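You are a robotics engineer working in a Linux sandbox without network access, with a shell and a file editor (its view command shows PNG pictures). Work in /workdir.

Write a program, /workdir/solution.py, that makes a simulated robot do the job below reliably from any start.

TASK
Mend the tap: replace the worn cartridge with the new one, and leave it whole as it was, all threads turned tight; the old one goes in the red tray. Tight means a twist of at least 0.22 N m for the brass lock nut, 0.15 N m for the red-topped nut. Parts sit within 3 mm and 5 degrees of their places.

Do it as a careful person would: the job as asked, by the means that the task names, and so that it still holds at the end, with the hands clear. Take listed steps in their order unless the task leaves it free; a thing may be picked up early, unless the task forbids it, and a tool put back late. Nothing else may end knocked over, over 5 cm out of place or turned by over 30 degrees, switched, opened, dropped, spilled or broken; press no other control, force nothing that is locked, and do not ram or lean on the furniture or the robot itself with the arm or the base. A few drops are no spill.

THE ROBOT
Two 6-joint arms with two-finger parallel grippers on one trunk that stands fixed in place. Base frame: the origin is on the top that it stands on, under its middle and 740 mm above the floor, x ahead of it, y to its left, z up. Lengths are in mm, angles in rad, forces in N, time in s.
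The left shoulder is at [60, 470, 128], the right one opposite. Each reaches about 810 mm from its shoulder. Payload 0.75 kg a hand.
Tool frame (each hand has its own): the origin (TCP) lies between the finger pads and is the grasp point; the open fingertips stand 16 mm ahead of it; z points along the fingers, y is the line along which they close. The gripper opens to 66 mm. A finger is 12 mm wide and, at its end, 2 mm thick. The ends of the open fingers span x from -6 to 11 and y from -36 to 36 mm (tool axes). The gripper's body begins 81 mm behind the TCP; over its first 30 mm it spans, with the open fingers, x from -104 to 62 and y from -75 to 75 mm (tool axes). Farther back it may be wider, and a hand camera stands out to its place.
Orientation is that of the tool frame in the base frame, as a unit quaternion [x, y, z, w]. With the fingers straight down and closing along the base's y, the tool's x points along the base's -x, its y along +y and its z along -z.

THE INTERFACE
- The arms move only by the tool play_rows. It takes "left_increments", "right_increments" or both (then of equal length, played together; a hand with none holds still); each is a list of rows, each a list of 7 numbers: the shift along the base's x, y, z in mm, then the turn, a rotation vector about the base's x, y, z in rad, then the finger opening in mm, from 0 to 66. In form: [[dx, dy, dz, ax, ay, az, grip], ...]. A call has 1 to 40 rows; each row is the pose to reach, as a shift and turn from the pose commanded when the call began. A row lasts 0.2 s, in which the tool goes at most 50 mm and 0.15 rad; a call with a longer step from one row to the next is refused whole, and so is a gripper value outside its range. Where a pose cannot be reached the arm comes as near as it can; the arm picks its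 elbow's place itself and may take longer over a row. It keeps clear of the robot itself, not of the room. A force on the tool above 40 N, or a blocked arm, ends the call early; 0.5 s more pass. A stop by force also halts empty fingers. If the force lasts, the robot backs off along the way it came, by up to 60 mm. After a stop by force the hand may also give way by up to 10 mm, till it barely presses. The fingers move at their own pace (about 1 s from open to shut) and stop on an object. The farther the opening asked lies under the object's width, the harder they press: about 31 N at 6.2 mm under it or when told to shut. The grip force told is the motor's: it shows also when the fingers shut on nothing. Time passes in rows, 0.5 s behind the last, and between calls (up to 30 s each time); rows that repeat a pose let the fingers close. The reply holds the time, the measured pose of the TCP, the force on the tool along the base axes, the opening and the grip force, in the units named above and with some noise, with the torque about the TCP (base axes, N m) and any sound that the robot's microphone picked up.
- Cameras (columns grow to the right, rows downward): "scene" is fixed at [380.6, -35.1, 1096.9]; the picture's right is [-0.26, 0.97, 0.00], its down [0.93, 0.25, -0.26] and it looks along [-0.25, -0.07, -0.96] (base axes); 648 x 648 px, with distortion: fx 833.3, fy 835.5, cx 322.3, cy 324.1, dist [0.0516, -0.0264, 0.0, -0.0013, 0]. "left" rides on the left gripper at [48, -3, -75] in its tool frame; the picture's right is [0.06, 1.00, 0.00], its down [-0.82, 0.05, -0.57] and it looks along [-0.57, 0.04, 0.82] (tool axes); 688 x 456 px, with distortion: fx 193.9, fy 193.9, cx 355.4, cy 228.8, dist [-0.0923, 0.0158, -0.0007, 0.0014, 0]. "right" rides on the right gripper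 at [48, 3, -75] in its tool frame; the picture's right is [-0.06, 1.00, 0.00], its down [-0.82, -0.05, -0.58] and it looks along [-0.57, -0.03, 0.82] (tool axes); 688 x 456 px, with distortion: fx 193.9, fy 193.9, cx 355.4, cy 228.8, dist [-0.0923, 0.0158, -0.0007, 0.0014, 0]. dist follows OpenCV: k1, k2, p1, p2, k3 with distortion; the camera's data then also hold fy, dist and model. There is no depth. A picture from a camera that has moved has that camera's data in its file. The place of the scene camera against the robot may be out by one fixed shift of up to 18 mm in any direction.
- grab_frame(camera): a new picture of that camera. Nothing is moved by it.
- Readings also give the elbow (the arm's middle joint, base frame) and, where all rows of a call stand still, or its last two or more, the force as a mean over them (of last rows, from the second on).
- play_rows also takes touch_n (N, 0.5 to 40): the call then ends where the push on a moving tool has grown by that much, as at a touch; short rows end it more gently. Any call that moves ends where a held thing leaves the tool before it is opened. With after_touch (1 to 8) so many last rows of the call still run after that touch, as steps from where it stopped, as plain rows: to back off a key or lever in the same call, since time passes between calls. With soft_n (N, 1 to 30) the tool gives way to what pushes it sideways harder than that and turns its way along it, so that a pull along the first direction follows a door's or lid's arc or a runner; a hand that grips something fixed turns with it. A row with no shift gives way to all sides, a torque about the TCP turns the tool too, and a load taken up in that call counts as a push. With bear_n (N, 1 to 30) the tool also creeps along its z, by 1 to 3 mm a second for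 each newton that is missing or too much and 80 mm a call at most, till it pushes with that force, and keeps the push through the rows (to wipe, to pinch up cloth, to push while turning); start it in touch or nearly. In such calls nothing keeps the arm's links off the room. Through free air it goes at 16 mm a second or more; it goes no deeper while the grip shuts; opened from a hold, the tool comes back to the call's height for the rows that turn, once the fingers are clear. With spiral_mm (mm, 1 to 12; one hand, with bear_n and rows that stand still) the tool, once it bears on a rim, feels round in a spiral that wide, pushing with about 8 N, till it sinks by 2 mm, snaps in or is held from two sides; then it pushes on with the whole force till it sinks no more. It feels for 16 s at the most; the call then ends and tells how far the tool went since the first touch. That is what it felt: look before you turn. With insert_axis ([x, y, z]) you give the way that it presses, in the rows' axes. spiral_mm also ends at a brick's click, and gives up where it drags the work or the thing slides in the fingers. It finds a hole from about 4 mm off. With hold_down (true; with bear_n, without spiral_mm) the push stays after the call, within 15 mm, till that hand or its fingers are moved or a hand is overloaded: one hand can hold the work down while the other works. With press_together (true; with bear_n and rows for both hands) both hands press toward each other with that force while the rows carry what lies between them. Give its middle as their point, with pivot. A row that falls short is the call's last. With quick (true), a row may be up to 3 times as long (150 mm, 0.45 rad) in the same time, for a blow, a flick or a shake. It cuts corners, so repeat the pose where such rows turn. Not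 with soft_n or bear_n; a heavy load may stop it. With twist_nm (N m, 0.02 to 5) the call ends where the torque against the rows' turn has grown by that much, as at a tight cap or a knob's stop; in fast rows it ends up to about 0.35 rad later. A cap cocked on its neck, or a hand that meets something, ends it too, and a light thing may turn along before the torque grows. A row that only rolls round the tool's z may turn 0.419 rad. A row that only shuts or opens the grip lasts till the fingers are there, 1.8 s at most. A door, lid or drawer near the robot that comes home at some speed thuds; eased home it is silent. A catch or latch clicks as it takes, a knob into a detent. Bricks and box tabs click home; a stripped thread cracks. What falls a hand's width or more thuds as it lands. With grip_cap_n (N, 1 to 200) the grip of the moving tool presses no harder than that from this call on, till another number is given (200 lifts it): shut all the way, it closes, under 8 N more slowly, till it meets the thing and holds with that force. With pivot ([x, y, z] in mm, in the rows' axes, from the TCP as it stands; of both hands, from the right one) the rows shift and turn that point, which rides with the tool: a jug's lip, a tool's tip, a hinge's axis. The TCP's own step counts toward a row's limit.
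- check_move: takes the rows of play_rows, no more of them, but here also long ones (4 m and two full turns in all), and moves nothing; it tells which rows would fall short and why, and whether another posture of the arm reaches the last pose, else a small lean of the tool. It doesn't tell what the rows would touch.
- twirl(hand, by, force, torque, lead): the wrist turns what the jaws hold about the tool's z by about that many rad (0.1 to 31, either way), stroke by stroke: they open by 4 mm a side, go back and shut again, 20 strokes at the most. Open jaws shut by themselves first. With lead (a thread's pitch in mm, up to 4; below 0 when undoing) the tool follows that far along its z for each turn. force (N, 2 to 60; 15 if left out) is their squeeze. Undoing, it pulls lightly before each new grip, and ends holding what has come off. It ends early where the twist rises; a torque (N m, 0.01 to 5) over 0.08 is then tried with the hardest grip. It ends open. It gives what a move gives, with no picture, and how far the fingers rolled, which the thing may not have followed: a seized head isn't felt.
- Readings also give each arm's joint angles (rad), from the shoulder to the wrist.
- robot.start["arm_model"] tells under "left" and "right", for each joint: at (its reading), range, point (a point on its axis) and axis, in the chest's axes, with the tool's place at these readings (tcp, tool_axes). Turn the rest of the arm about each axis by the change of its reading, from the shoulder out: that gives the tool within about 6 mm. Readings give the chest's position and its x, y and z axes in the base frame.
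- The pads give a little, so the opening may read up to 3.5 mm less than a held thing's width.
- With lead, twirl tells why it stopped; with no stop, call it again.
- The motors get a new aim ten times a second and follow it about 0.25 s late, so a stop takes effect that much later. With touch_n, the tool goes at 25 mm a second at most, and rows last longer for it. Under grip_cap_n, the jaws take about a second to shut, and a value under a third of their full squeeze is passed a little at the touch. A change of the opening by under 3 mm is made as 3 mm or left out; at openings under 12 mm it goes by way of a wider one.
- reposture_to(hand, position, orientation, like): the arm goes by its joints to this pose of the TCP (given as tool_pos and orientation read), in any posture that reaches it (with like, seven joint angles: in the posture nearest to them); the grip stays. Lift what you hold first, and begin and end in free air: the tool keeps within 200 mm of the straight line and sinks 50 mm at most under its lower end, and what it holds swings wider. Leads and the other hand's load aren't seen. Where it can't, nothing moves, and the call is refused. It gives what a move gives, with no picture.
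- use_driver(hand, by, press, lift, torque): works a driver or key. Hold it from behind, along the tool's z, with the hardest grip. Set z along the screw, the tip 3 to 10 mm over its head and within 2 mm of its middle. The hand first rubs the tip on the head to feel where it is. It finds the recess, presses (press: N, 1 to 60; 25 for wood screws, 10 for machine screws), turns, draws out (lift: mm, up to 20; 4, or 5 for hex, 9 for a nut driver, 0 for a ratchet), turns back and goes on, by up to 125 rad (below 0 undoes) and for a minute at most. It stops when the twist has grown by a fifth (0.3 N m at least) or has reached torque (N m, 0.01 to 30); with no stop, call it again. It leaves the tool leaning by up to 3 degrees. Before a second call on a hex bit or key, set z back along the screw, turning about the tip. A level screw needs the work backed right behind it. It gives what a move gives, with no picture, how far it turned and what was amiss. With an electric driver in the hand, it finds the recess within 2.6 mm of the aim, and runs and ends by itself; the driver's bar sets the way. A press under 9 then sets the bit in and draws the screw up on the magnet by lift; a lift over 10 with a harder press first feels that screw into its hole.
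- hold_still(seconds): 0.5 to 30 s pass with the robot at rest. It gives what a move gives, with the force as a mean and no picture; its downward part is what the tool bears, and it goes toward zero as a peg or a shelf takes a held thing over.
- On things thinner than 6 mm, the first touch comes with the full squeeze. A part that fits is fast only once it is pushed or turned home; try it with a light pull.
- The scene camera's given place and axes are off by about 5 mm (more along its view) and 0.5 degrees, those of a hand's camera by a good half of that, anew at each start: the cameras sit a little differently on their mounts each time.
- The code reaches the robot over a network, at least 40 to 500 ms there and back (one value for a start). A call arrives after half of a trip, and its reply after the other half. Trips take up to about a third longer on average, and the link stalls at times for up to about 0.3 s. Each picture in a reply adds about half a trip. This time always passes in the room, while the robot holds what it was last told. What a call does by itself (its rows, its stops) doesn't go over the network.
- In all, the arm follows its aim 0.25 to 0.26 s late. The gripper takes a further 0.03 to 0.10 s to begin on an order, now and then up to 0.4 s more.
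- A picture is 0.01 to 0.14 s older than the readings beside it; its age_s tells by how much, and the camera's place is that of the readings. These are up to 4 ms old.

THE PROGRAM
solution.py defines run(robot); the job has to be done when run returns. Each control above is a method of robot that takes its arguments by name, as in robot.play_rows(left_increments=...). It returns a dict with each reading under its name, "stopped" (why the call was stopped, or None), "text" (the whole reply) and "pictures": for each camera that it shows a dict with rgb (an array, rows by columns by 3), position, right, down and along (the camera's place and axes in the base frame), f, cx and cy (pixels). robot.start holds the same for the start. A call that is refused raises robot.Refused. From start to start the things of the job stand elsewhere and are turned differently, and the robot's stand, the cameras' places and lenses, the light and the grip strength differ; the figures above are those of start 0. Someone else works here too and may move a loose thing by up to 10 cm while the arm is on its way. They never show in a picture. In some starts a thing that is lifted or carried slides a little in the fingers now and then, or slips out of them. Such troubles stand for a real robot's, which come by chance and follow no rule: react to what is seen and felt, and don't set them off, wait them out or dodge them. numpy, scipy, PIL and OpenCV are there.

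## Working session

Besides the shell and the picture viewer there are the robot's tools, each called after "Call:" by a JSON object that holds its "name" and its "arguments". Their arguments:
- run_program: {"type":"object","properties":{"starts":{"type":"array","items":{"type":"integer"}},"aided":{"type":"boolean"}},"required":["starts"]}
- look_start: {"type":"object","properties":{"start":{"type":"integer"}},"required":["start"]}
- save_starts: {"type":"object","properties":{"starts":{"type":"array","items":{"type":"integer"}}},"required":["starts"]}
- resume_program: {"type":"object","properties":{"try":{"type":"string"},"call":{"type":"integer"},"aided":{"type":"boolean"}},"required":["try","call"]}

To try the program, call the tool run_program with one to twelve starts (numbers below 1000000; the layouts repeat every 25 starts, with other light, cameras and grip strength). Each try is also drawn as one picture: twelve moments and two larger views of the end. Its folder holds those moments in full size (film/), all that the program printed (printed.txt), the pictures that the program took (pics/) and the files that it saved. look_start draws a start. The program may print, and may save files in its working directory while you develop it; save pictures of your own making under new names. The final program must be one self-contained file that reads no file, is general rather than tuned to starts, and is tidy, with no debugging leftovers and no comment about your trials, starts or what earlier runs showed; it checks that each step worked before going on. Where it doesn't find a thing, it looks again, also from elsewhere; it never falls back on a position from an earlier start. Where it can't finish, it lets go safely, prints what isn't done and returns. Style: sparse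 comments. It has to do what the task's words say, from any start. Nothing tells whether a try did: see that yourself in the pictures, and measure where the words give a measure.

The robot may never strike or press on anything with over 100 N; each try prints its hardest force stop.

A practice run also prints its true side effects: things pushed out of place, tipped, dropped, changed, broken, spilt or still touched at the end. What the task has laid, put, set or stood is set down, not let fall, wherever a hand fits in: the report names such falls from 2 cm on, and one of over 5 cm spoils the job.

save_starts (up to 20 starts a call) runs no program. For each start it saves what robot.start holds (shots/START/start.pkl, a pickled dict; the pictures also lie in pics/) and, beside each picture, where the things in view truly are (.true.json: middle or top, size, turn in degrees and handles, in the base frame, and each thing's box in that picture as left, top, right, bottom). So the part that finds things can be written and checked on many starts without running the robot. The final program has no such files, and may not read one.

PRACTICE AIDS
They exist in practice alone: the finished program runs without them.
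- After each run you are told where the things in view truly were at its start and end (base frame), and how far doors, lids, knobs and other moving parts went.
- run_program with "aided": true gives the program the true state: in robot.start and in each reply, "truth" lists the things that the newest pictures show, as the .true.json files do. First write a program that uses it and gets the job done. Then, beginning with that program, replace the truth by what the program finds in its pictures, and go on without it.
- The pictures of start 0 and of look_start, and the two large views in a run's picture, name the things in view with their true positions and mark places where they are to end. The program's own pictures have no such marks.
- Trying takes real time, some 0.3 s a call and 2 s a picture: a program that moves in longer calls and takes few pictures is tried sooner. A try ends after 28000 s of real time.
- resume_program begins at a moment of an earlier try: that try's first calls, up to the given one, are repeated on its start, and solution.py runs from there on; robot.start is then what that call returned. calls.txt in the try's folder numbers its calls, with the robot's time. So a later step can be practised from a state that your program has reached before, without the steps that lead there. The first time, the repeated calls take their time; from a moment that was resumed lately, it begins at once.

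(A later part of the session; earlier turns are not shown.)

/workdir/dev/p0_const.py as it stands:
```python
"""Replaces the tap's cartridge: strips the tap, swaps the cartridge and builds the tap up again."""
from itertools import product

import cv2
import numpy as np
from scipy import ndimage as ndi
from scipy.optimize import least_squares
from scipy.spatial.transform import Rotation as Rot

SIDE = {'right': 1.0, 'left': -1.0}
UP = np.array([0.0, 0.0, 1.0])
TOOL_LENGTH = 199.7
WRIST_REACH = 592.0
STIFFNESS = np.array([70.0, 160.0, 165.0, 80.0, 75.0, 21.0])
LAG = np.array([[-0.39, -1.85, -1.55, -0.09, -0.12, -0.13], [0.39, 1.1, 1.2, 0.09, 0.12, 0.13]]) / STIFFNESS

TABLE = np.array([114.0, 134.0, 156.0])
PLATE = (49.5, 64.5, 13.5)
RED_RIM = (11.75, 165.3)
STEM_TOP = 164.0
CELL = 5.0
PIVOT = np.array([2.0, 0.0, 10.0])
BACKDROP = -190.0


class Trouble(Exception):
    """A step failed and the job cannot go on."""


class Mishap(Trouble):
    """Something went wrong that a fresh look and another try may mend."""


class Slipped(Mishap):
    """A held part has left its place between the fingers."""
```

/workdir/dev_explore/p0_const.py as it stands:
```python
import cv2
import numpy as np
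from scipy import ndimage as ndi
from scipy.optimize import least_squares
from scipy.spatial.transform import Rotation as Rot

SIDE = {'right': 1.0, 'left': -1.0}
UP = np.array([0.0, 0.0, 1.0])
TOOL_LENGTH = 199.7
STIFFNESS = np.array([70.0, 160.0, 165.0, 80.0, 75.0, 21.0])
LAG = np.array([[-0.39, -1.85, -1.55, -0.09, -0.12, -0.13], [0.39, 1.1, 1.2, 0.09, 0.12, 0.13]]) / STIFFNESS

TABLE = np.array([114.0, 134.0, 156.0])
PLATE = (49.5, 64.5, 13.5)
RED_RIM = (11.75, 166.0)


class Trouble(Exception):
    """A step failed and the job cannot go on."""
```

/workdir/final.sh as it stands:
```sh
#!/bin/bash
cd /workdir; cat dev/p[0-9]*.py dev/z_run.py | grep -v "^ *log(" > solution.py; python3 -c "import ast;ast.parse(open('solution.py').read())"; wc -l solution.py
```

```bash
cd /workdir && sed -i 's/^BACKDROP = -190.0/BACKDROP = -150.0/' dev/p0_const.py && ./final.sh && awk 'length>120' solution.py | wc -l && python3 -c "import solution; print('ok')" && python3 -m pyflakes solution.py 2>&1 | head; cp solution.py bak/final_1428.py; mkdir -p bak/dev_1428 && cp dev/p*.py dev/z_run.py bak/dev_1428/; cat dev/z_run.py; sed -n 1,120p dev/p6_bench.py
```

```text
1661 solution.py
0
ok
python3.13: No module named pyflakes


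def run(robot):
    job = Job(robot)
    todo = job.steps()
    try:
        job.survey()
        while todo:
            job.carry_out(*todo[0])
            del todo[0]
    except (Trouble, robot.Refused) as why:
        print('Stopped: %s' % why)
        print('Not done: ' + ', '.join('%s the %s' % (step.__name__, part.name) for step, part in todo))
    job.stand_down()


class Bench:
    """What is known of the table top, and how the hands get about on it."""

    def __init__(self, robot):
        self.robot = robot
        self.arms = [Arm(robot, hand) for hand in SIDE]
        self.main, self.busy = self.arms[0], None
        self.parts = tap_parts()
        self.red, self.handle, self.dome, self.lock, self.worn, self.new = self.parts
        self.new.on_tap, self.new.at = False, None
        self.landmark, self.tray, self.tray_turn = None, None, 0.0
        self.cells = lattice(np.zeros(3), 480, CELL)
        self.bare = np.zeros(self.cells.shape[:2], bool)

    def columns(self, arm, but=None):
        """Everything that stands on the table, as (x, y, radius, top)."""
        robot = [(0, 0, 50, 45), (0, 0, 42, 110)] + [(-0.27 * rise, 0, 20, 160 + rise) for rise in range(0, 300, 50)]
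        for x, y, _ in map(shoulder, SIDE):
            robot += [(x, y, 115, 25), (x, y, 80, 230), (x - 135, y, 70, 80)]
        out = [[*np.mean([a.from_base((x, y, 0))[:2] for a in self.arms], 0), *size] for x, y, *size in robot]
        out += [[0, 0, 22, 92], [0, 76, 14, 6], [0, -76, 14, 6]] + [[x, 0, 12, 62] for x in range(30, 120, 17)]
        out += [[x, y, 36, 14] for x, y, _ in corners(22, 37, 0)]
        out += [part.column() for part in self.parts if part.at is not None and part not in (but, arm.holds)]
        if self.tray is not None:
            walls = [rz(self.tray_turn + k * np.pi / 2) @ [68, y, 0]
                     for k in range(4) for y in np.linspace(-68, 68, 12)[1:]]
            out += [[*(self.tray + p)[:2], 8, 30] for p in walls]
        return np.array(out, float)

    def yaws(self, arm, p, opening, options=None, but=None):
        """Yaws for the hand at p and its clearance at each, -inf out of reach; things right under it don't count."""
        columns = self.columns(arm, but)
        columns = columns[np.linalg.norm(columns[:, :2] - p[:2], axis=1) > 35]
        options = arm.ahead() + np.arange(-21, 22) / 10 if options is None else np.asarray(options)
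        able = [abs(yaw - arm.ahead()) < 2.15 and arm.can_take(p, down(yaw)) for yaw in options]
        return options, np.where(able, [clearance(p, yaw, opening, columns) for yaw in options], -np.inf)

    def best_yaw(self, arm, p, opening, wish=None, options=None, but=None):
        options, gaps = self.yaws(arm, p, opening, options, but)
        if gaps.max() == -np.inf:
            raise Trouble('a place is out of reach of the %s arm' % arm.hand)
        return options[np.argmax(np.minimum(gaps, 22) - 5 * abs(options - (arm.ahead() if wish is None else wish)))]

    def way_in(self, arm, p, yaw, tilt):
        """The places, high up and a step back, by which a leaning hand comes to p."""
        back = p - 70 * down(yaw, tilt)[:, 2]
        return np.r_[back[:2], min(190, arm.ceiling(back))], back

    def leeway(self, arm, part, spot, turn, yaw, tilt):
        """The clearance of a hand that leans to grip the part at spot, and of its way in; -inf out of reach."""
        p = part.rest.gripped_from(spot, turn, yaw, tilt)
        high, back = self.way_in(arm, p, yaw, tilt)
        poses = (p, tilt), (back, tilt), (high, tilt), (high, tilt / 2), (high, 0)
        if high[2] < 125 or abs(yaw - arm.ahead()) > 3 or not all(arm.can_take(q, down(yaw, t)) for q, t in poses):
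            return -np.inf
        if tilt and arm.to_base(back - TOOL_LENGTH * down(yaw, tilt)[:, 2])[0] < BACKDROP:
            return -np.inf
        columns = self.columns(arm, part)
        return min(clearance(q, yaw, part.opening, columns[columns[:, 3] > spot[2] + 2], tilt=t) for q, t in poses)

    def landing(self, arm, part, spot):
        """The clearance and best yaw for setting the held part down at spot; a toppled one needs room to be turned."""
        if part.ready():
            p = spot + part.hang * UP
            gap = self.yaws(arm, p, part.opening, but=part)[1].max()
            return gap, self.best_yaw(arm, p, part.opening) if gap > 0 else None
        found = []
        for yaw in arm.ahead() + np.arange(-11, 12) / 4:
            gap = self.leeway(arm, part, spot, yaw + part.swing, yaw, part.lean)
            for slip in (-0.2, 0.2) if part.rest.tilt and gap > 0 else ():
                turn = arm.ahead() + wrap(yaw + part.swing + slip - arm.ahead())
                gap = min(gap, max(self.leeway(arm, part, spot, turn, turn, part.rest.stroke[0]), 6))
            found.append((gap, yaw))
        return max(found, key=lambda f: min(f[0], 25) - 3 * abs(f[1] - arm.ahead()))

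    def arc(self, arm, p, opening):
        """The range of yaw through which the hand can turn at p."""
        options, gaps = self.yaws(arm, p, opening)
        for room in (18, 14, 10, 7):
            runs, _ = ndi.label(gaps >= min(room, gaps.max() - 10))
            free = options[runs == np.bincount(runs)[1:].argmax() + 1]
            if np.ptp(free) > 1.45:
                break
        middle = np.clip(arm.ahead(), min(free[0] + 1.6, free.mean()), max(free[-1] - 1.6, free.mean()))
        return max(free[0], middle - 1.6), min(free[-1], middle + 1.6)

    def travel(self, arm, p, yaw, grip=None):
        """Up, across by a clear way and down to p.

        Parts go to and from the tap sideways: one that fell between the plate and the trunk could not be got at.
        """
        if self.busy not in (None, arm):
            self.park(self.busy)
        self.busy = arm
        start, first, columns = arm.place(), arm.yaw(), self.columns(arm)
        low = max(start[2], p[2], 102 + (arm.holds.hanging() if arm.holds else 20))
        home = arm.from_base(shoulder(arm.hand)) - (start + p) / 2
        detours = [0 * UP, rz(arm.ahead()) @ [90, 0, 0]]
        detours += [home * [by, by, 0] / np.linalg.norm(home) for by in (90, 180)]
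        near, far = sorted([start, p], key=lambda w: np.linalg.norm(w[:2]))
        if arm.holds and np.linalg.norm(near[:2]) < 20 and far[0] < -30:
            detours.insert(0, [0, np.copysign(90, far[1]), 0] - (start + p) / 2)
        best = -np.inf, None
        for detour in detours:
            for level in np.arange(low, max(low + 1, 250), 15):
                way = [start, (start + p) / 2 + detour, p] if detour.any() else [start, p]
                way = np.array([[*w[:2], min(level, arm.ceiling(w))] for w in way])
                along = np.linspace(0, len(way) - 1, 25)
                path = np.array([np.interp(along, range(len(way)), c) for c in way.T]).T
                gap = min(clearance(w, a, 66, columns, arm.holds) for w, a in zip(path, np.linspace(first, yaw, 25)))
                if min(gap, 9) > best[0] + 0.5:
                    best = min(gap, 9), way
        way = best[1]
        if way[0][2] > start[2] + 2:
            arm.move(way[0], down(first))
        for w, a in zip(way[1:], np.linspace(first, yaw, len(way))[1:]):
            arm.move(w, down(a), grip=grip)
        if way[-1][2] > p[2] + 2:
```

Call:
{"name": "run_program", "arguments": {"starts": [336,337,338,339,340,341,342,343,344,345,346,347]}}

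```text
start 336: the program ran to its end; ended at 880 s after 582 calls; force stops 0; side effects: none; picture: runs/077_start336/film.png
truly, at the start (base frame, mm): new cartridge middle [99.0, -284.0, 44.0], turned 158.0 degrees; cross handle middle [115.0, 0.0, 138.0], turned 90.0 degrees; gold dome cover middle [115.0, 0.0, 99.0], turned 90.0 degrees; red-topped nut top [-135.0, 0.0, 0.0], turned 90.0 degrees; scrap tray top [118.0, 247.0, 4.0], turned 93.0 degrees; red tray middle [118.0, 247.0, 15.0], turned 93.0 degrees
truly, at the end (base frame, mm): cross handle middle [115.0, 1.0, 138.0], turned 90.0 degrees; gold dome cover middle [115.0, 0.0, 99.0], turned 90.0 degrees; red-topped nut top [-135.0, 0.0, 0.0], turned 90.0 degrees; worn cartridge middle [113.0, 250.0, 48.0], turned 80.0 degrees; scrap tray top [118.0, 247.0, 4.0], turned 93.0 degrees; red tray middle [118.0, 247.0, 15.0], turned 93.0 degrees

start 337: the program ran to its end; ended at 838 s after 541 calls; force stops 0; side effects: none; picture: runs/077_start337/film.png
truly, at the start (base frame, mm): new cartridge middle [188.0, -115.0, 44.0], turned 123.0 degrees; cross handle middle [115.0, -50.0, 138.0], turned 90.0 degrees; gold dome cover middle [115.0, -50.0, 99.0], turned 90.0 degrees; red-topped nut top [-135.0, -50.0, 0.0], turned 90.0 degrees; red tray middle [91.0, 180.0, 15.0], turned 95.0 degrees
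truly, at the end (base frame, mm): cross handle middle [115.0, -50.0, 138.0], turned 90.0 degrees; gold dome cover middle [115.0, -50.0, 99.0], turned 90.0 degrees; red-topped nut top [-135.0, -50.0, 0.0], turned 90.0 degrees; worn cartridge middle [90.0, 182.0, 48.0], turned 50.0 degrees; scrap tray top [91.0, 180.0, 4.0], turned 95.0 degrees; red tray middle [91.0, 180.0, 15.0], turned 95.0 degrees

start 338: the program ran to its end; ended at 917 s after 513 calls; force stops 0; side effects: none; picture: runs/077_start338/film.png
truly, at the start (base frame, mm): new cartridge middle [211.0, 0.0, 44.0], turned 96.0 degrees; cross handle middle [115.0, 50.0, 138.0], turned 90.0 degrees; gold dome cover middle [115.0, 50.0, 99.0], turned 90.0 degrees; red-topped nut top [-135.0, 50.0, 0.0], turned 90.0 degrees; scrap tray top [198.0, 257.0, 4.0], turned 116.0 degrees; red tray middle [198.0, 257.0, 15.0], turned 116.0 degrees
truly, at the end (base frame, mm): cross handle middle [115.0, 50.0, 138.0], turned 90.0 degrees; gold dome cover middle [115.0, 50.0, 99.0], turned 90.0 degrees; red-topped nut top [-135.0, 50.0, 0.0], turned 90.0 degrees; worn cartridge middle [198.0, 260.0, 48.0], turned 73.0 degrees; scrap tray top [198.0, 256.0, 4.0], turned 116.0 degrees; red tray middle [198.0, 256.0, 15.0], turned 116.0 degrees

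start 339: the program ran to its end; ended at 1024 s after 604 calls; force stops 0; side effects: none; picture: runs/077_start339/film.png
truly, at the start (base frame, mm): new cartridge middle [234.0, -137.0, 44.0], turned 72.0 degrees; cross handle middle [115.0, 0.0, 138.0], turned 90.0 degrees; gold dome cover middle [115.0, 0.0, 99.0], turned 90.0 degrees; scrap tray top [167.0, 210.0, 4.0], turned 110.0 degrees; red tray middle [167.0, 210.0, 15.0], turned 110.0 degrees
truly, at the end (base frame, mm): new cartridge middle [115.0, 0.0, 120.0], turned 72.0 degrees; cross handle middle [114.0, 0.0, 138.0], turned 89.0 degrees; brass lock nut middle [115.0, 0.0, 95.0], turned -139.0 degrees; gold dome cover middle [115.0, 0.0, 99.0], turned 90.0 degrees; worn cartridge middle [167.0, 210.0, 48.0], turned 61.0 degrees; scrap tray top [167.0, 210.0, 4.0], turned 110.0 degrees; red tray middle [167.0, 210.0, 15.0], turned 110.0 degrees

start 340: the program ran to its end; ended at 1078 s after 626 calls; force stops 0; side effects: none; picture: runs/077_start340/film.png
truly, at the start (base frame, mm): new cartridge middle [46.0, -225.0, 44.0], turned 126.0 degrees; cross handle middle [115.0, 0.0, 138.0], turned 90.0 degrees; gold dome cover middle [115.0, 0.0, 99.0], turned 90.0 degrees; red-topped nut top [-135.0, 0.0, 0.0], turned 90.0 degrees; scrap tray top [204.0, 223.0, 4.0], turned 80.0 degrees; red tray middle [204.0, 223.0, 15.0], turned 80.0 degrees
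truly, at the end (base frame, mm): cross handle middle [115.0, 0.0, 138.0], turned 90.0 degrees; gold dome cover middle [115.0, 0.0, 99.0], turned -25.0 degrees; red-topped nut top [-135.0, 0.0, 0.0], turned 90.0 degrees; worn cartridge middle [201.0, 223.0, 48.0], turned 124.0 degrees; scrap tray top [205.0, 222.0, 4.0], turned 80.0 degrees; red tray middle [205.0, 222.0, 15.0], turned 80.0 degrees
the dome cover slipped in the fingers

start 341: the program ran to its end; ended at 893 s after 564 calls; force stops 0; side effects: none; picture: runs/077_start341/film.png
truly, at the start (base frame, mm): new cartridge middle [209.0, -81.0, 44.0], turned 111.0 degrees; cross handle middle [115.0, 0.0, 138.0], turned 90.0 degrees; gold dome cover middle [115.0, 0.0, 99.0], turned 90.0 degrees; red-topped nut top [-135.0, 0.0, 0.0], turned 90.0 degrees; worn cartridge middle [115.0, 0.0, 120.0], turned 90.0 degrees; scrap tray top [111.0, 244.0, 4.0], turned 99.0 degrees; red tray middle [111.0, 244.0, 15.0], turned 99.0 degrees
truly, at the end (base frame, mm): new cartridge middle [115.0, 0.0, 120.0], turned 168.0 degrees; cross handle middle [115.0, 1.0, 138.0], turned 91.0 degrees; gold dome cover middle [115.0, 0.0, 99.0], turned 90.0 degrees; red-topped nut top [-135.0, 0.0, 0.0], turned 90.0 degrees; worn cartridge middle [109.0, 247.0, 48.0], turned 90.0 degrees; scrap tray top [111.0, 244.0, 4.0], turned 99.0 degrees; red tray middle [111.0, 244.0, 15.0], turned 99.0 degrees

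start 342: the program ran to its end; ended at 834 s after 542 calls; force stops 0; side effects: none; picture: runs/077_start342/film.png
truly, at the start (base frame, mm): new cartridge middle [213.0, -162.0, 44.0], turned 76.0 degrees; cross handle middle [115.0, -100.0, 138.0], turned 90.0 degrees; gold dome cover middle [115.0, -100.0, 99.0], turned 90.0 degrees; red-topped nut top [-135.0, -100.0, 0.0], turned 90.0 degrees; worn cartridge middle [115.0, -100.0, 120.0], turned 90.0 degrees; scrap tray top [92.0, 149.0, 4.0], turned 78.0 degrees
truly, at the end (base frame, mm): new cartridge middle [115.0, -100.0, 120.0], turned 132.0 degrees; cross handle middle [115.0, -100.0, 138.0], turned 90.0 degrees; gold dome cover middle [115.0, -100.0, 99.0], turned 90.0 degrees; red-topped nut top [-135.0, -100.0, 0.0], turned 90.0 degrees; worn cartridge middle [91.0, 149.0, 48.0], turned 119.0 degrees; scrap tray top [92.0, 149.0, 4.0], turned 78.0 degrees; red tray middle [92.0, 149.0, 15.0], turned 78.0 degrees

start 343: the program ran to its end; ended at 1444 s after 997 calls; force stops 0; side effects: none; picture: runs/077_start343/film.png
truly, at the start (base frame, mm): new cartridge middle [142.0, 37.0, 44.0], turned 137.0 degrees; cross handle middle [15.0, 100.0, 138.0], turned 90.0 degrees; gold dome cover middle [15.0, 100.0, 99.0], turned 90.0 degrees; scrap tray top [112.0, 272.0, 4.0], turned 102.0 degrees; red tray middle [112.0, 272.0, 15.0], turned 102.0 degrees
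truly, at the end (base frame, mm): cross handle middle [14.0, 100.0, 138.0], turned 90.0 degrees; gold dome cover middle [15.0, 100.0, 99.0], turned 91.0 degrees; worn cartridge middle [108.0, 275.0, 48.0], turned 10.0 degrees; scrap tray top [112.0, 271.0, 4.0], turned 102.0 degrees; red tray middle [112.0, 271.0, 15.0], turned 102.0 degrees

start 344: the program ran to its end; ended at 878 s after 511 calls; force stops 0; side effects: none; picture: runs/077_start344/film.png
truly, at the start (base frame, mm): new cartridge middle [163.0, -29.0, 44.0], turned -68.0 degrees; cross handle middle [115.0, 100.0, 138.0], turned 90.0 degrees; gold dome cover middle [115.0, 100.0, 99.0], turned 90.0 degrees; red-topped nut top [-135.0, 100.0, 0.0], turned 90.0 degrees; scrap tray top [181.0, 299.0, 4.0], turned 62.0 degrees; red tray middle [181.0, 299.0, 15.0], turned 62.0 degrees
truly, at the end (base frame, mm): cross handle middle [115.0, 100.0, 138.0], turned 89.0 degrees; gold dome cover middle [115.0, 100.0, 99.0], turned 90.0 degrees; red-topped nut top [-135.0, 100.0, 0.0], turned 90.0 degrees; worn cartridge middle [178.0, 300.0, 48.0], turned 107.0 degrees; scrap tray top [182.0, 299.0, 4.0], turned 62.0 degrees; red tray middle [182.0, 299.0, 15.0], turned 62.0 degrees

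start 345: the program ran to its end; ended at 949 s after 555 calls; force stops 0; side effects: none; picture: runs/077_start345/film.png
truly, at the start (base frame, mm): new cartridge middle [196.0, -89.0, 44.0], turned -78.0 degrees; cross handle middle [115.0, 50.0, 138.0], turned 90.0 degrees; gold dome cover middle [115.0, 50.0, 99.0], turned 90.0 degrees; red-topped nut top [-135.0, 50.0, 0.0], turned 90.0 degrees; scrap tray top [123.0, 288.0, 4.0], turned 106.0 degrees; red tray middle [123.0, 288.0, 15.0], turned 106.0 degrees
truly, at the end (base frame, mm): cross handle middle [114.0, 49.0, 138.0], turned 90.0 degrees; gold dome cover middle [115.0, 50.0, 99.0], turned 81.0 degrees; red-topped nut top [-135.0, 50.0, 0.0], turned 90.0 degrees; worn cartridge middle [122.0, 289.0, 48.0], turned 61.0 degrees; scrap tray top [123.0, 288.0, 4.0], turned 106.0 degrees; red tray middle [123.0, 288.0, 15.0], turned 106.0 degrees

start 346: the program ran to its end; ended at 894 s after 552 calls; force stops 0; side effects: none; picture: runs/077_start346/film.png
truly, at the start (base frame, mm): new cartridge middle [231.0, -145.0, 44.0], turned -99.0 degrees; cross handle middle [115.0, -100.0, 138.0], turned 90.0 degrees; gold dome cover middle [115.0, -100.0, 99.0], turned 90.0 degrees; red-topped nut top [-135.0, -100.0, 0.0], turned 90.0 degrees; scrap tray top [139.0, 106.0, 4.0], turned 89.0 degrees
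truly, at the end (base frame, mm): new cartridge middle [115.0, -99.0, 120.0], turned -19.0 degrees; cross handle middle [115.0, -100.0, 138.0], turned 90.0 degrees; gold dome cover middle [115.0, -100.0, 99.0], turned 90.0 degrees; red-topped nut top [-135.0, -100.0, 0.0], turned 90.0 degrees; worn cartridge middle [136.0, 104.0, 48.0], turned 84.0 degrees; scrap tray top [139.0, 106.0, 4.0], turned 89.0 degrees; red tray middle [139.0, 106.0, 15.0], turned 89.0 degrees
the cross handle is no longer under the hand

start 347: the program ran to its end; ended at 989 s after 532 calls; force stops 0; side effects: none; picture: runs/077_start347/film.png
truly, at the start (base frame, mm): new cartridge middle [161.0, -91.0, 44.0], turned -58.0 degrees; cross handle middle [115.0, 50.0, 138.0], turned 90.0 degrees; gold dome cover middle [115.0, 50.0, 99.0], turned 90.0 degrees; red-topped nut top [-135.0, 50.0, 0.0], turned 90.0 degrees; scrap tray top [190.0, 254.0, 4.0], turned 61.0 degrees; red tray middle [190.0, 254.0, 15.0], turned 61.0 degrees
truly, at the end (base frame, mm): cross handle middle [115.0, 50.0, 138.0], turned 89.0 degrees; gold dome cover middle [115.0, 50.0, 99.0], turned 89.0 degrees; red-topped nut top [-135.0, 50.0, 0.0], turned 90.0 degrees; worn cartridge middle [190.0, 253.0, 48.0], turned 107.0 degrees; scrap tray top [190.0, 254.0, 4.0], turned 61.0 degrees; red tray middle [190.0, 254.0, 15.0], turned 61.0 degrees
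```

```bash
cd /workdir && for s in 336 337 338 339 340 341 342 343 344 345 346 347; do echo "== $s: $(cat runs/077_start$s/printed.txt | tr '\n' '|' | cut -c1-300)"; done; cmp solution.py bak/final_1428.py && echo same; ls runs/077_start340 runs/077_start340/film | head -40
```

```text
== 336: 
== 337: 
== 338: 
== 339: 
== 340: the dome cover slipped in the fingers|
== 341: 
== 342: 
== 343: 
== 344: 
== 345: 
== 346: the cross handle is no longer under the hand|
== 347: 
same
runs/077_start340:
calls.txt
film
film.png
pics
printed.txt
solution.py

runs/077_start340/film:
00_0s.png
01_35s.png
02_79s.png
03_133s.png
04_190s.png
05_264s.png
06_366s.png
07_509s.png
08_662s.png
09_817s.png
10_956s.png
11_1078s.png
```

View /workdir/runs/077_start340/film.png

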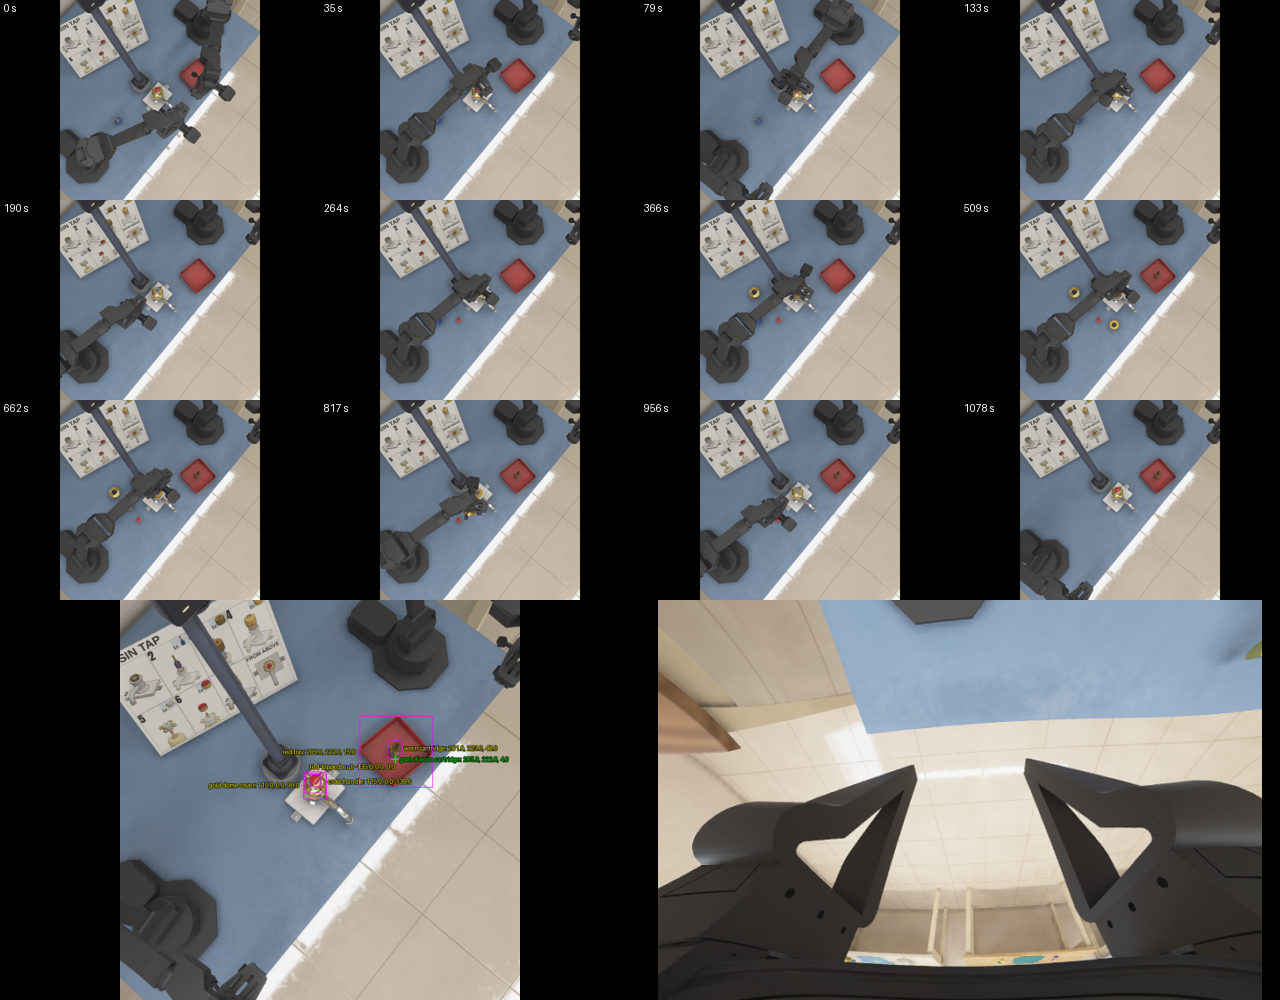

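```bash
cd /workdir && cat > tmp/ends.py <<'E'
import sys,glob,cv2,numpy as np
run=sys.argv[1]
ims=[]
for d in sorted(glob.glob('runs/%s_start*'%run)):
    f=sorted(p for p in glob.glob(d+'/pics/*.png') if 'scene' not in p)[-1]
    im=cv2.imread(f)[60:400,190:530].copy()
    cv2.putText(im,d[-3:],(4,20),0,0.7,(0,255,0),2)
    ims.append(im)
while len(ims)%4: ims.append(ims[0]*0)
cv2.imwrite('tmp/a.png',np.vstack([np.hstack(ims[i:i+4]) for i in range(0,len(ims),4)]))
E
python3 tmp/ends.py 077; tail -5 runs/077_start340/calls.txt | cut -c1-250
```

```text
622 1067.5 s play_rows
623 1069.1 s play_rows
624 1070.4 s play_rows
625 1072.1 s play_rows
626 1077.5 s play_rows
```

View /workdir/tmp/a.png

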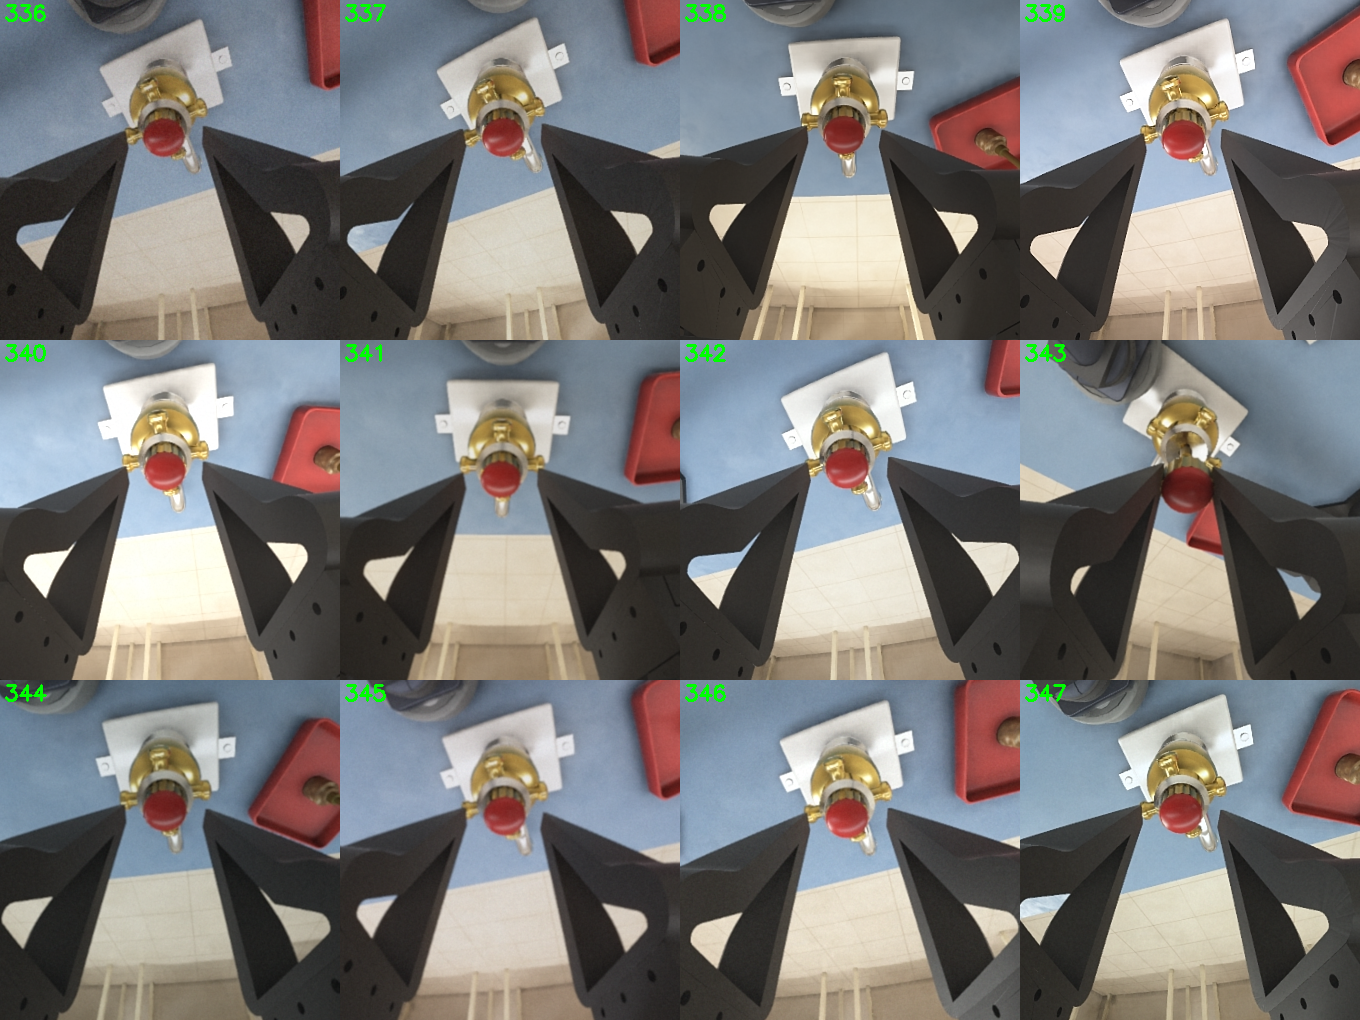

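```bash
cd /workdir && ls runs/077_start343/pics/*.png | sort -V | tail -4; tail -4 runs/077_start343/calls.txt; sed -i "s/if 'scene' not in p)\[-1\]/if 'scene' not in p); f=max(f,key=lambda p:int(p.split('\/')[-1].split('_')[0]))/" tmp/ends.py && python3 tmp/ends.py 077 && python3 -c "
import cv2
a=cv2.imread('tmp/a.png')[340:680,1020:]
b=cv2.imread('runs/077_start343/film/'+sorted(__import__('os').listdir('runs/077_start343/film'))[-1])
import numpy as np
cv2.imwrite('tmp/b.png',np.hstack([cv2.resize(a,(b.shape[0],b.shape[0])),b]))"
```

```text
runs/077_start343/pics/875_left.png
runs/077_start343/pics/880_left.png
runs/077_start343/pics/886_left.png
runs/077_start343/pics/1055_left.png
994 1435.7 s play_rows
995 1437.0 s play_rows
996 1438.7 s play_rows
997 1443.8 s play_rows
```

View /workdir/tmp/b.png

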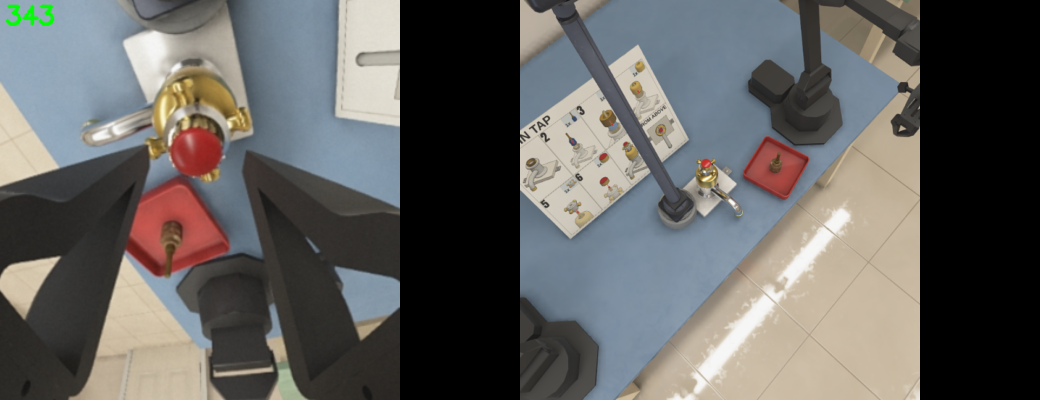

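Call:
{"name": "run_program", "arguments": {"starts": [348,349,350,351,352,353,354,355,356,357,358,359]}}

```text
start 348: the program ran to its end; ended at 941 s after 542 calls; force stops 0; side effects: none; picture: runs/078_start348/film.png
truly, at the start (base frame, mm): new cartridge middle [124.0, -171.0, 44.0], turned 16.0 degrees; cross handle middle [115.0, 0.0, 138.0], turned 90.0 degrees; gold dome cover middle [115.0, 0.0, 99.0], turned 90.0 degrees; scrap tray top [191.0, 227.0, 4.0], turned 124.0 degrees; red tray middle [191.0, 227.0, 15.0], turned 124.0 degrees
truly, at the end (base frame, mm): cross handle middle [116.0, 0.0, 138.0], turned 90.0 degrees; brass lock nut middle [115.0, 0.0, 95.0], turned -81.0 degrees; gold dome cover middle [115.0, 0.0, 99.0], turned 90.0 degrees; worn cartridge middle [192.0, 229.0, 48.0], turned 84.0 degrees; scrap tray top [192.0, 227.0, 4.0], turned 124.0 degrees; red tray middle [192.0, 227.0, 15.0], turned 124.0 degrees

start 349: the program ran to its end; ended at 1028 s after 545 calls; force stops 0; side effects: none; picture: runs/078_start349/film.png
truly, at the start (base frame, mm): new cartridge middle [279.0, -139.0, 44.0], turned 99.0 degrees; cross handle middle [115.0, -100.0, 138.0], turned 90.0 degrees; gold dome cover middle [115.0, -100.0, 99.0], turned 90.0 degrees; red-topped nut top [-135.0, -100.0, 0.0], turned 90.0 degrees; scrap tray top [132.0, 154.0, 4.0], turned 56.0 degrees
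truly, at the end (base frame, mm): new cartridge middle [115.0, -100.0, 120.0], turned 116.0 degrees; cross handle middle [115.0, -100.0, 138.0], turned 90.0 degrees; gold dome cover middle [115.0, -100.0, 99.0], turned 90.0 degrees; red-topped nut top [-135.0, -100.0, 0.0], turned 90.0 degrees; worn cartridge middle [133.0, 154.0, 48.0], turned 108.0 degrees; scrap tray top [132.0, 154.0, 4.0], turned 56.0 degrees; red tray middle [132.0, 154.0, 15.0], turned 56.0 degrees

start 350: the program ran to its end; ended at 911 s after 522 calls; force stops 0; side effects: none; picture: runs/078_start350/film.png
truly, at the start (base frame, mm): new cartridge middle [116.0, -299.0, 44.0], turned 72.0 degrees; cross handle middle [115.0, -50.0, 138.0], turned 90.0 degrees; gold dome cover middle [115.0, -50.0, 99.0], turned 90.0 degrees; red-topped nut top [-135.0, -50.0, 0.0], turned 90.0 degrees; worn cartridge middle [115.0, -50.0, 120.0], turned 90.0 degrees; scrap tray top [112.0, 124.0, 4.0], turned 96.0 degrees
truly, at the end (base frame, mm): new cartridge middle [115.0, -50.0, 120.0], turned 21.0 degrees; cross handle middle [115.0, -50.0, 138.0], turned 91.0 degrees; gold dome cover middle [115.0, -50.0, 99.0], turned 91.0 degrees; red-topped nut top [-135.0, -50.0, 0.0], turned 90.0 degrees; worn cartridge middle [111.0, 122.0, 48.0], turned 90.0 degrees; scrap tray top [112.0, 124.0, 4.0], turned 96.0 degrees; red tray middle [112.0, 124.0, 15.0], turned 96.0 degrees

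start 351: the program ran to its end; ended at 1013 s after 573 calls; force stops 0; side effects: none; picture: runs/078_start351/film.png
truly, at the start (base frame, mm): new cartridge middle [146.0, -302.0, 44.0], turned -72.0 degrees; cross handle middle [115.0, 0.0, 138.0], turned 90.0 degrees; gold dome cover middle [115.0, 0.0, 99.0], turned 90.0 degrees; red-topped nut top [-135.0, 0.0, 0.0], turned 90.0 degrees; scrap tray top [173.0, 219.0, 4.0], turned 87.0 degrees; red tray middle [173.0, 219.0, 15.0], turned 87.0 degrees
truly, at the end (base frame, mm): cross handle middle [115.0, 0.0, 138.0], turned 90.0 degrees; gold dome cover middle [115.0, 0.0, 99.0], turned 90.0 degrees; red-topped nut top [-135.0, 0.0, 0.0], turned 90.0 degrees; worn cartridge middle [172.0, 217.0, 48.0], turned 90.0 degrees; scrap tray top [173.0, 219.0, 4.0], turned 87.0 degrees; red tray middle [173.0, 219.0, 15.0], turned 87.0 degrees

start 352: the program ran to its end; ended at 853 s after 540 calls; force stops 0; side effects: none; picture: runs/078_start352/film.png
truly, at the start (base frame, mm): new cartridge middle [174.0, -120.0, 44.0], turned -117.0 degrees; cross handle middle [115.0, 0.0, 138.0], turned 90.0 degrees; gold dome cover middle [115.0, 0.0, 99.0], turned 90.0 degrees; red-topped nut top [-135.0, 0.0, 0.0], turned 90.0 degrees; scrap tray top [123.0, 220.0, 4.0], turned 74.0 degrees; red tray middle [123.0, 220.0, 15.0], turned 74.0 degrees
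truly, at the end (base frame, mm): cross handle middle [116.0, 0.0, 138.0], turned 91.0 degrees; gold dome cover middle [115.0, 0.0, 99.0], turned 91.0 degrees; red-topped nut top [-135.0, 0.0, 0.0], turned 90.0 degrees; worn cartridge middle [124.0, 219.0, 48.0], turned 119.0 degrees; scrap tray top [123.0, 220.0, 4.0], turned 74.0 degrees; red tray middle [123.0, 220.0, 15.0], turned 74.0 degrees

start 353: the program ran to its end; ended at 897 s after 525 calls; force stops 0; side effects: none; picture: runs/078_start353/film.png
truly, at the start (base frame, mm): new cartridge middle [140.0, -160.0, 44.0], turned 46.0 degrees; cross handle middle [115.0, 0.0, 138.0], turned 90.0 degrees; gold dome cover middle [115.0, 0.0, 99.0], turned 90.0 degrees; red-topped nut top [-135.0, 0.0, 0.0], turned 90.0 degrees; red tray middle [28.0, 193.0, 15.0], turned 109.0 degrees
truly, at the end (base frame, mm): new cartridge middle [115.0, 0.0, 120.0], turned 40.0 degrees; cross handle middle [115.0, 0.0, 138.0], turned 90.0 degrees; gold dome cover middle [115.0, 0.0, 99.0], turned 90.0 degrees; red-topped nut top [-135.0, 0.0, 0.0], turned 90.0 degrees; worn cartridge middle [26.0, 195.0, 48.0], turned 61.0 degrees; scrap tray top [28.0, 193.0, 4.0], turned 109.0 degrees; red tray middle [28.0, 193.0, 15.0], turned 109.0 degrees

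start 354: the program ran to its end; ended at 1166 s after 568 calls; force stops 0; side effects: none; picture: runs/078_start354/film.png
truly, at the start (base frame, mm): new cartridge middle [49.0, -169.0, 44.0], turned 154.0 degrees; cross handle middle [115.0, 0.0, 138.0], turned 90.0 degrees; gold dome cover middle [115.0, 0.0, 99.0], turned 90.0 degrees; scrap tray top [129.0, 179.0, 4.0], turned 72.0 degrees; red tray middle [129.0, 179.0, 15.0], turned 72.0 degrees
truly, at the end (base frame, mm): cross handle middle [116.0, 0.0, 138.0], turned 90.0 degrees; brass lock nut middle [115.0, 0.0, 95.0], turned -109.0 degrees; gold dome cover middle [115.0, 0.0, 99.0], turned 90.0 degrees; worn cartridge middle [133.0, 177.0, 48.0], turned 119.0 degrees; scrap tray top [129.0, 179.0, 4.0], turned 72.0 degrees; red tray middle [129.0, 179.0, 15.0], turned 72.0 degrees

start 355: the program ran to its end; ended at 835 s after 541 calls; force stops 0; side effects: none; picture: runs/078_start355/film.png
truly, at the start (base frame, mm): new cartridge middle [188.0, -200.0, 44.0], turned 58.0 degrees; cross handle middle [115.0, -100.0, 138.0], turned 90.0 degrees; gold dome cover middle [115.0, -100.0, 99.0], turned 90.0 degrees; red-topped nut top [-135.0, -100.0, 0.0], turned 90.0 degrees; scrap tray top [175.0, 149.0, 4.0], turned 55.0 degrees
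truly, at the end (base frame, mm): cross handle middle [115.0, -99.0, 138.0], turned 91.0 degrees; gold dome cover middle [115.0, -100.0, 99.0], turned 90.0 degrees; red-topped nut top [-135.0, -100.0, 0.0], turned 90.0 degrees; worn cartridge middle [172.0, 148.0, 48.0], turned 95.0 degrees; scrap tray top [175.0, 148.0, 4.0], turned 55.0 degrees; red tray middle [175.0, 148.0, 15.0], turned 55.0 degrees

start 356: the program ran to its end; ended at 827 s after 522 calls; force stops 0; side effects: none; picture: runs/078_start356/film.png
truly, at the start (base frame, mm): new cartridge middle [247.0, -120.0, 44.0], turned -100.0 degrees; cross handle middle [115.0, 50.0, 138.0], turned 90.0 degrees; gold dome cover middle [115.0, 50.0, 99.0], turned 90.0 degrees; scrap tray top [154.0, 295.0, 4.0], turned 98.0 degrees; red tray middle [154.0, 295.0, 15.0], turned 98.0 degrees
truly, at the end (base frame, mm): cross handle middle [115.0, 49.0, 138.0], turned 89.0 degrees; gold dome cover middle [115.0, 50.0, 99.0], turned 91.0 degrees; worn cartridge middle [156.0, 295.0, 48.0], turned 55.0 degrees; scrap tray top [154.0, 295.0, 4.0], turned 98.0 degrees; red tray middle [154.0, 295.0, 15.0], turned 98.0 degrees

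start 357: the program ran to its end; ended at 1010 s after 558 calls; force stops 0; side effects: none; picture: runs/078_start357/film.png
truly, at the start (base frame, mm): new cartridge middle [19.0, -153.0, 44.0], turned -122.0 degrees; cross handle middle [115.0, -100.0, 138.0], turned 90.0 degrees; gold dome cover middle [115.0, -100.0, 99.0], turned 90.0 degrees; worn cartridge middle [115.0, -100.0, 120.0], turned 90.0 degrees; scrap tray top [183.0, 135.0, 4.0], turned 122.0 degrees
truly, at the end (base frame, mm): new cartridge middle [115.0, -100.0, 120.0], turned -140.0 degrees; cross handle middle [115.0, -100.0, 138.0], turned 91.0 degrees; brass lock nut middle [115.0, -100.0, 95.0], turned -87.0 degrees; gold dome cover middle [115.0, -100.0, 99.0], turned 90.0 degrees; worn cartridge middle [180.0, 136.0, 48.0], turned 124.0 degrees; scrap tray top [183.0, 135.0, 4.0], turned 122.0 degrees; red tray middle [183.0, 135.0, 15.0], turned 122.0 degrees

start 358: the program ran to its end; ended at 819 s after 537 calls; force stops 0; side effects: none; picture: runs/078_start358/film.png
truly, at the start (base frame, mm): new cartridge middle [189.0, -209.0, 44.0], turned -102.0 degrees; cross handle middle [115.0, -100.0, 138.0], turned 90.0 degrees; gold dome cover middle [115.0, -100.0, 99.0], turned 90.0 degrees; red-topped nut top [-135.0, -100.0, 0.0], turned 90.0 degrees; worn cartridge middle [115.0, -100.0, 120.0], turned 90.0 degrees; scrap tray top [119.0, 135.0, 4.0], turned 75.0 degrees
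truly, at the end (base frame, mm): cross handle middle [115.0, -100.0, 138.0], turned 90.0 degrees; gold dome cover middle [115.0, -100.0, 99.0], turned 90.0 degrees; red-topped nut top [-135.0, -100.0, 0.0], turned 90.0 degrees; worn cartridge middle [113.0, 135.0, 48.0], turned 118.0 degrees; scrap tray top [119.0, 135.0, 4.0], turned 75.0 degrees; red tray middle [119.0, 135.0, 15.0], turned 75.0 degrees

start 359: the program ran to its end; ended at 925 s after 549 calls; force stops 0; side effects: none; picture: runs/078_start359/film.png
truly, at the start (base frame, mm): new cartridge middle [175.0, -191.0, 44.0], turned 30.0 degrees; cross handle middle [115.0, 0.0, 138.0], turned 90.0 degrees; gold dome cover middle [115.0, 0.0, 99.0], turned 90.0 degrees; red-topped nut top [-135.0, 0.0, 0.0], turned 90.0 degrees; scrap tray top [145.0, 185.0, 4.0], turned 77.0 degrees; red tray middle [145.0, 185.0, 15.0], turned 77.0 degrees
truly, at the end (base frame, mm): cross handle middle [115.0, 0.0, 138.0], turned 90.0 degrees; brass lock nut middle [115.0, 0.0, 95.0], turned -161.0 degrees; gold dome cover middle [115.0, 0.0, 99.0], turned 91.0 degrees; red-topped nut top [-135.0, 0.0, 0.0], turned 90.0 degrees; worn cartridge middle [144.0, 185.0, 48.0], turned 119.0 degrees; scrap tray top [145.0, 184.0, 4.0], turned 77.0 degrees; red tray middle [145.0, 184.0, 15.0], turned 77.0 degrees
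```

```bash
cd /workdir && for d in runs/078_start*; do echo "== ${d: -3}: $(cat $d/printed.txt | tr '\n' '|' | cut -c1-300)"; done; cmp solution.py bak/final_1428.py && cmp solution.py runs/078_start359/solution.py && echo same; python3 tmp/ends.py 078; echo "--- comments/prints/file use"; grep -nE "#|print\(|open\(|truth|log\(|pickle|imwrite|sleep" solution.py; awk 'length>120' solution.py | wc -l
```

```text
== 348: 
== 349: 
== 350: 
== 351: 
== 352: 
== 353: 
== 354: 
== 355: 
== 356: 
== 357: 
== 358: 
== 359: 
same
--- comments/prints/file use
132:        table = (abs(np.log(r / g) + 0.16) < 0.09) & (abs(np.log(b / g) - 0.15) < 0.08) & (g > 55)
133:        white = (abs(np.log(r / b)) < 0.17) & (g > 140)
1625:                print(why)
1647:            print('The hand could not be put away: %s' % why)
1659:        print('Stopped: %s' % why)
1660:        print('Not done: ' + ', '.join('%s the %s' % (step.__name__, part.name) for step, part in todo))
0
```

View /workdir/tmp/a.png

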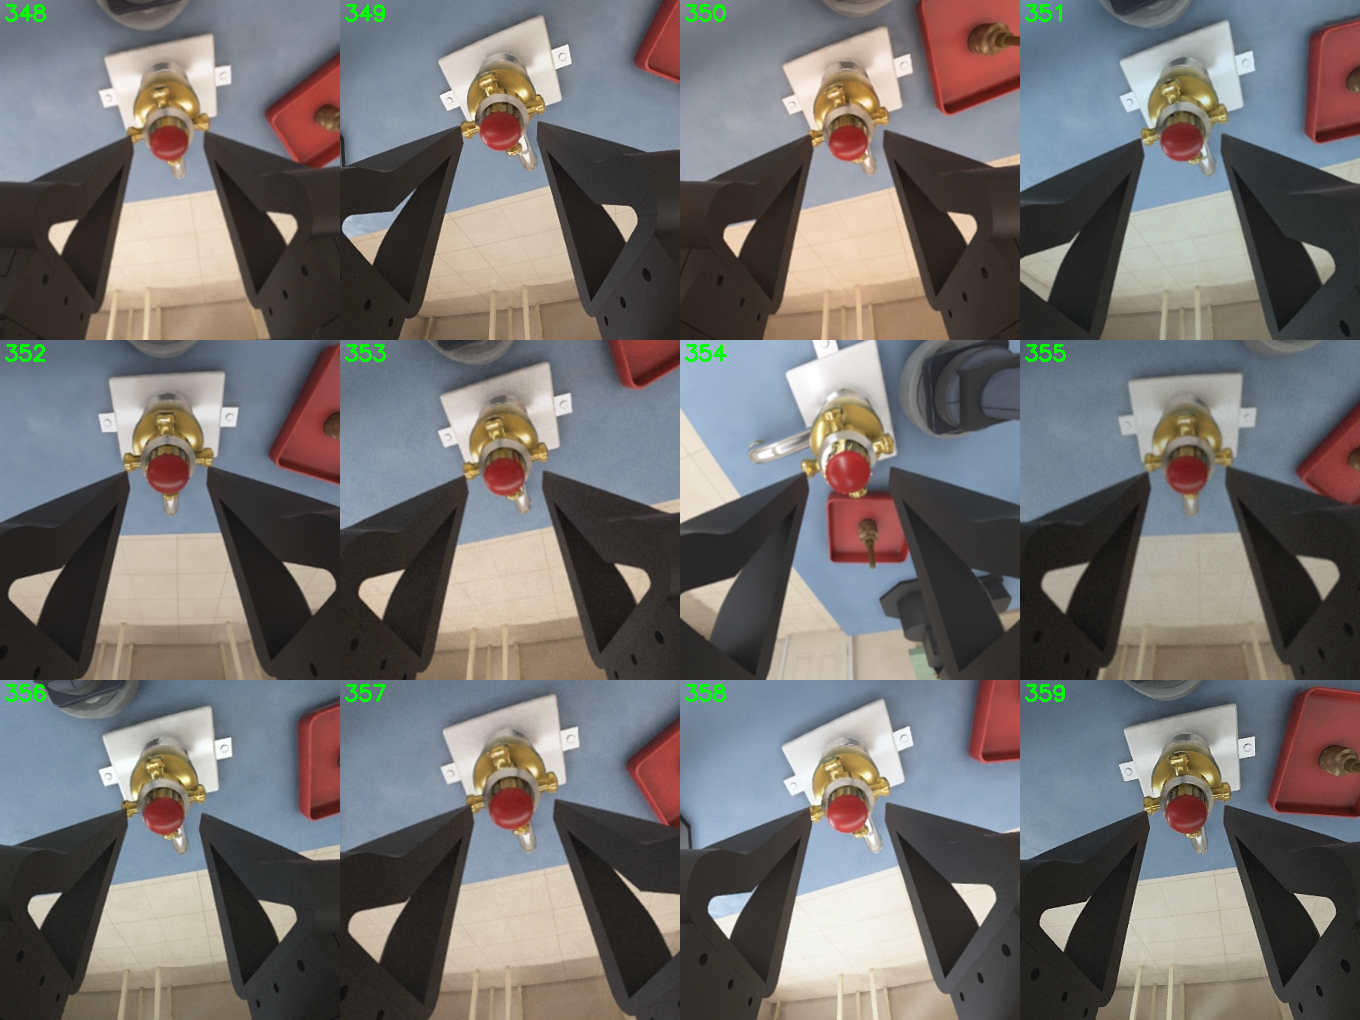

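```bash
cd /workdir && cat > tmp/seq.py <<'E'
import sys,glob,cv2,numpy as np
def seq(d,k):
    fs=sorted((p for p in glob.glob(d+'/pics/*.png') if 'scene' not in p),key=lambda p:int(p.split('/')[-1].split('_')[0]))[-k:]
    out=[]
    for f in fs:
        im=cv2.resize(cv2.imread(f)[0:330,150:560],(228,184))
        cv2.putText(im,d[-3:]+' '+f.split('/')[-1][:5],(3,14),0,0.5,(0,255,0),1)
        out.append(im)
    return out
ims=seq('runs/077_start340',21)+seq('runs/077_start346',14)
cv2.imwrite('tmp/a.png',np.vstack([np.hstack(ims[i:i+7]) for i in range(0,len(ims),7)]))
E
python3 tmp/seq.py
```

```text
(no output)
```

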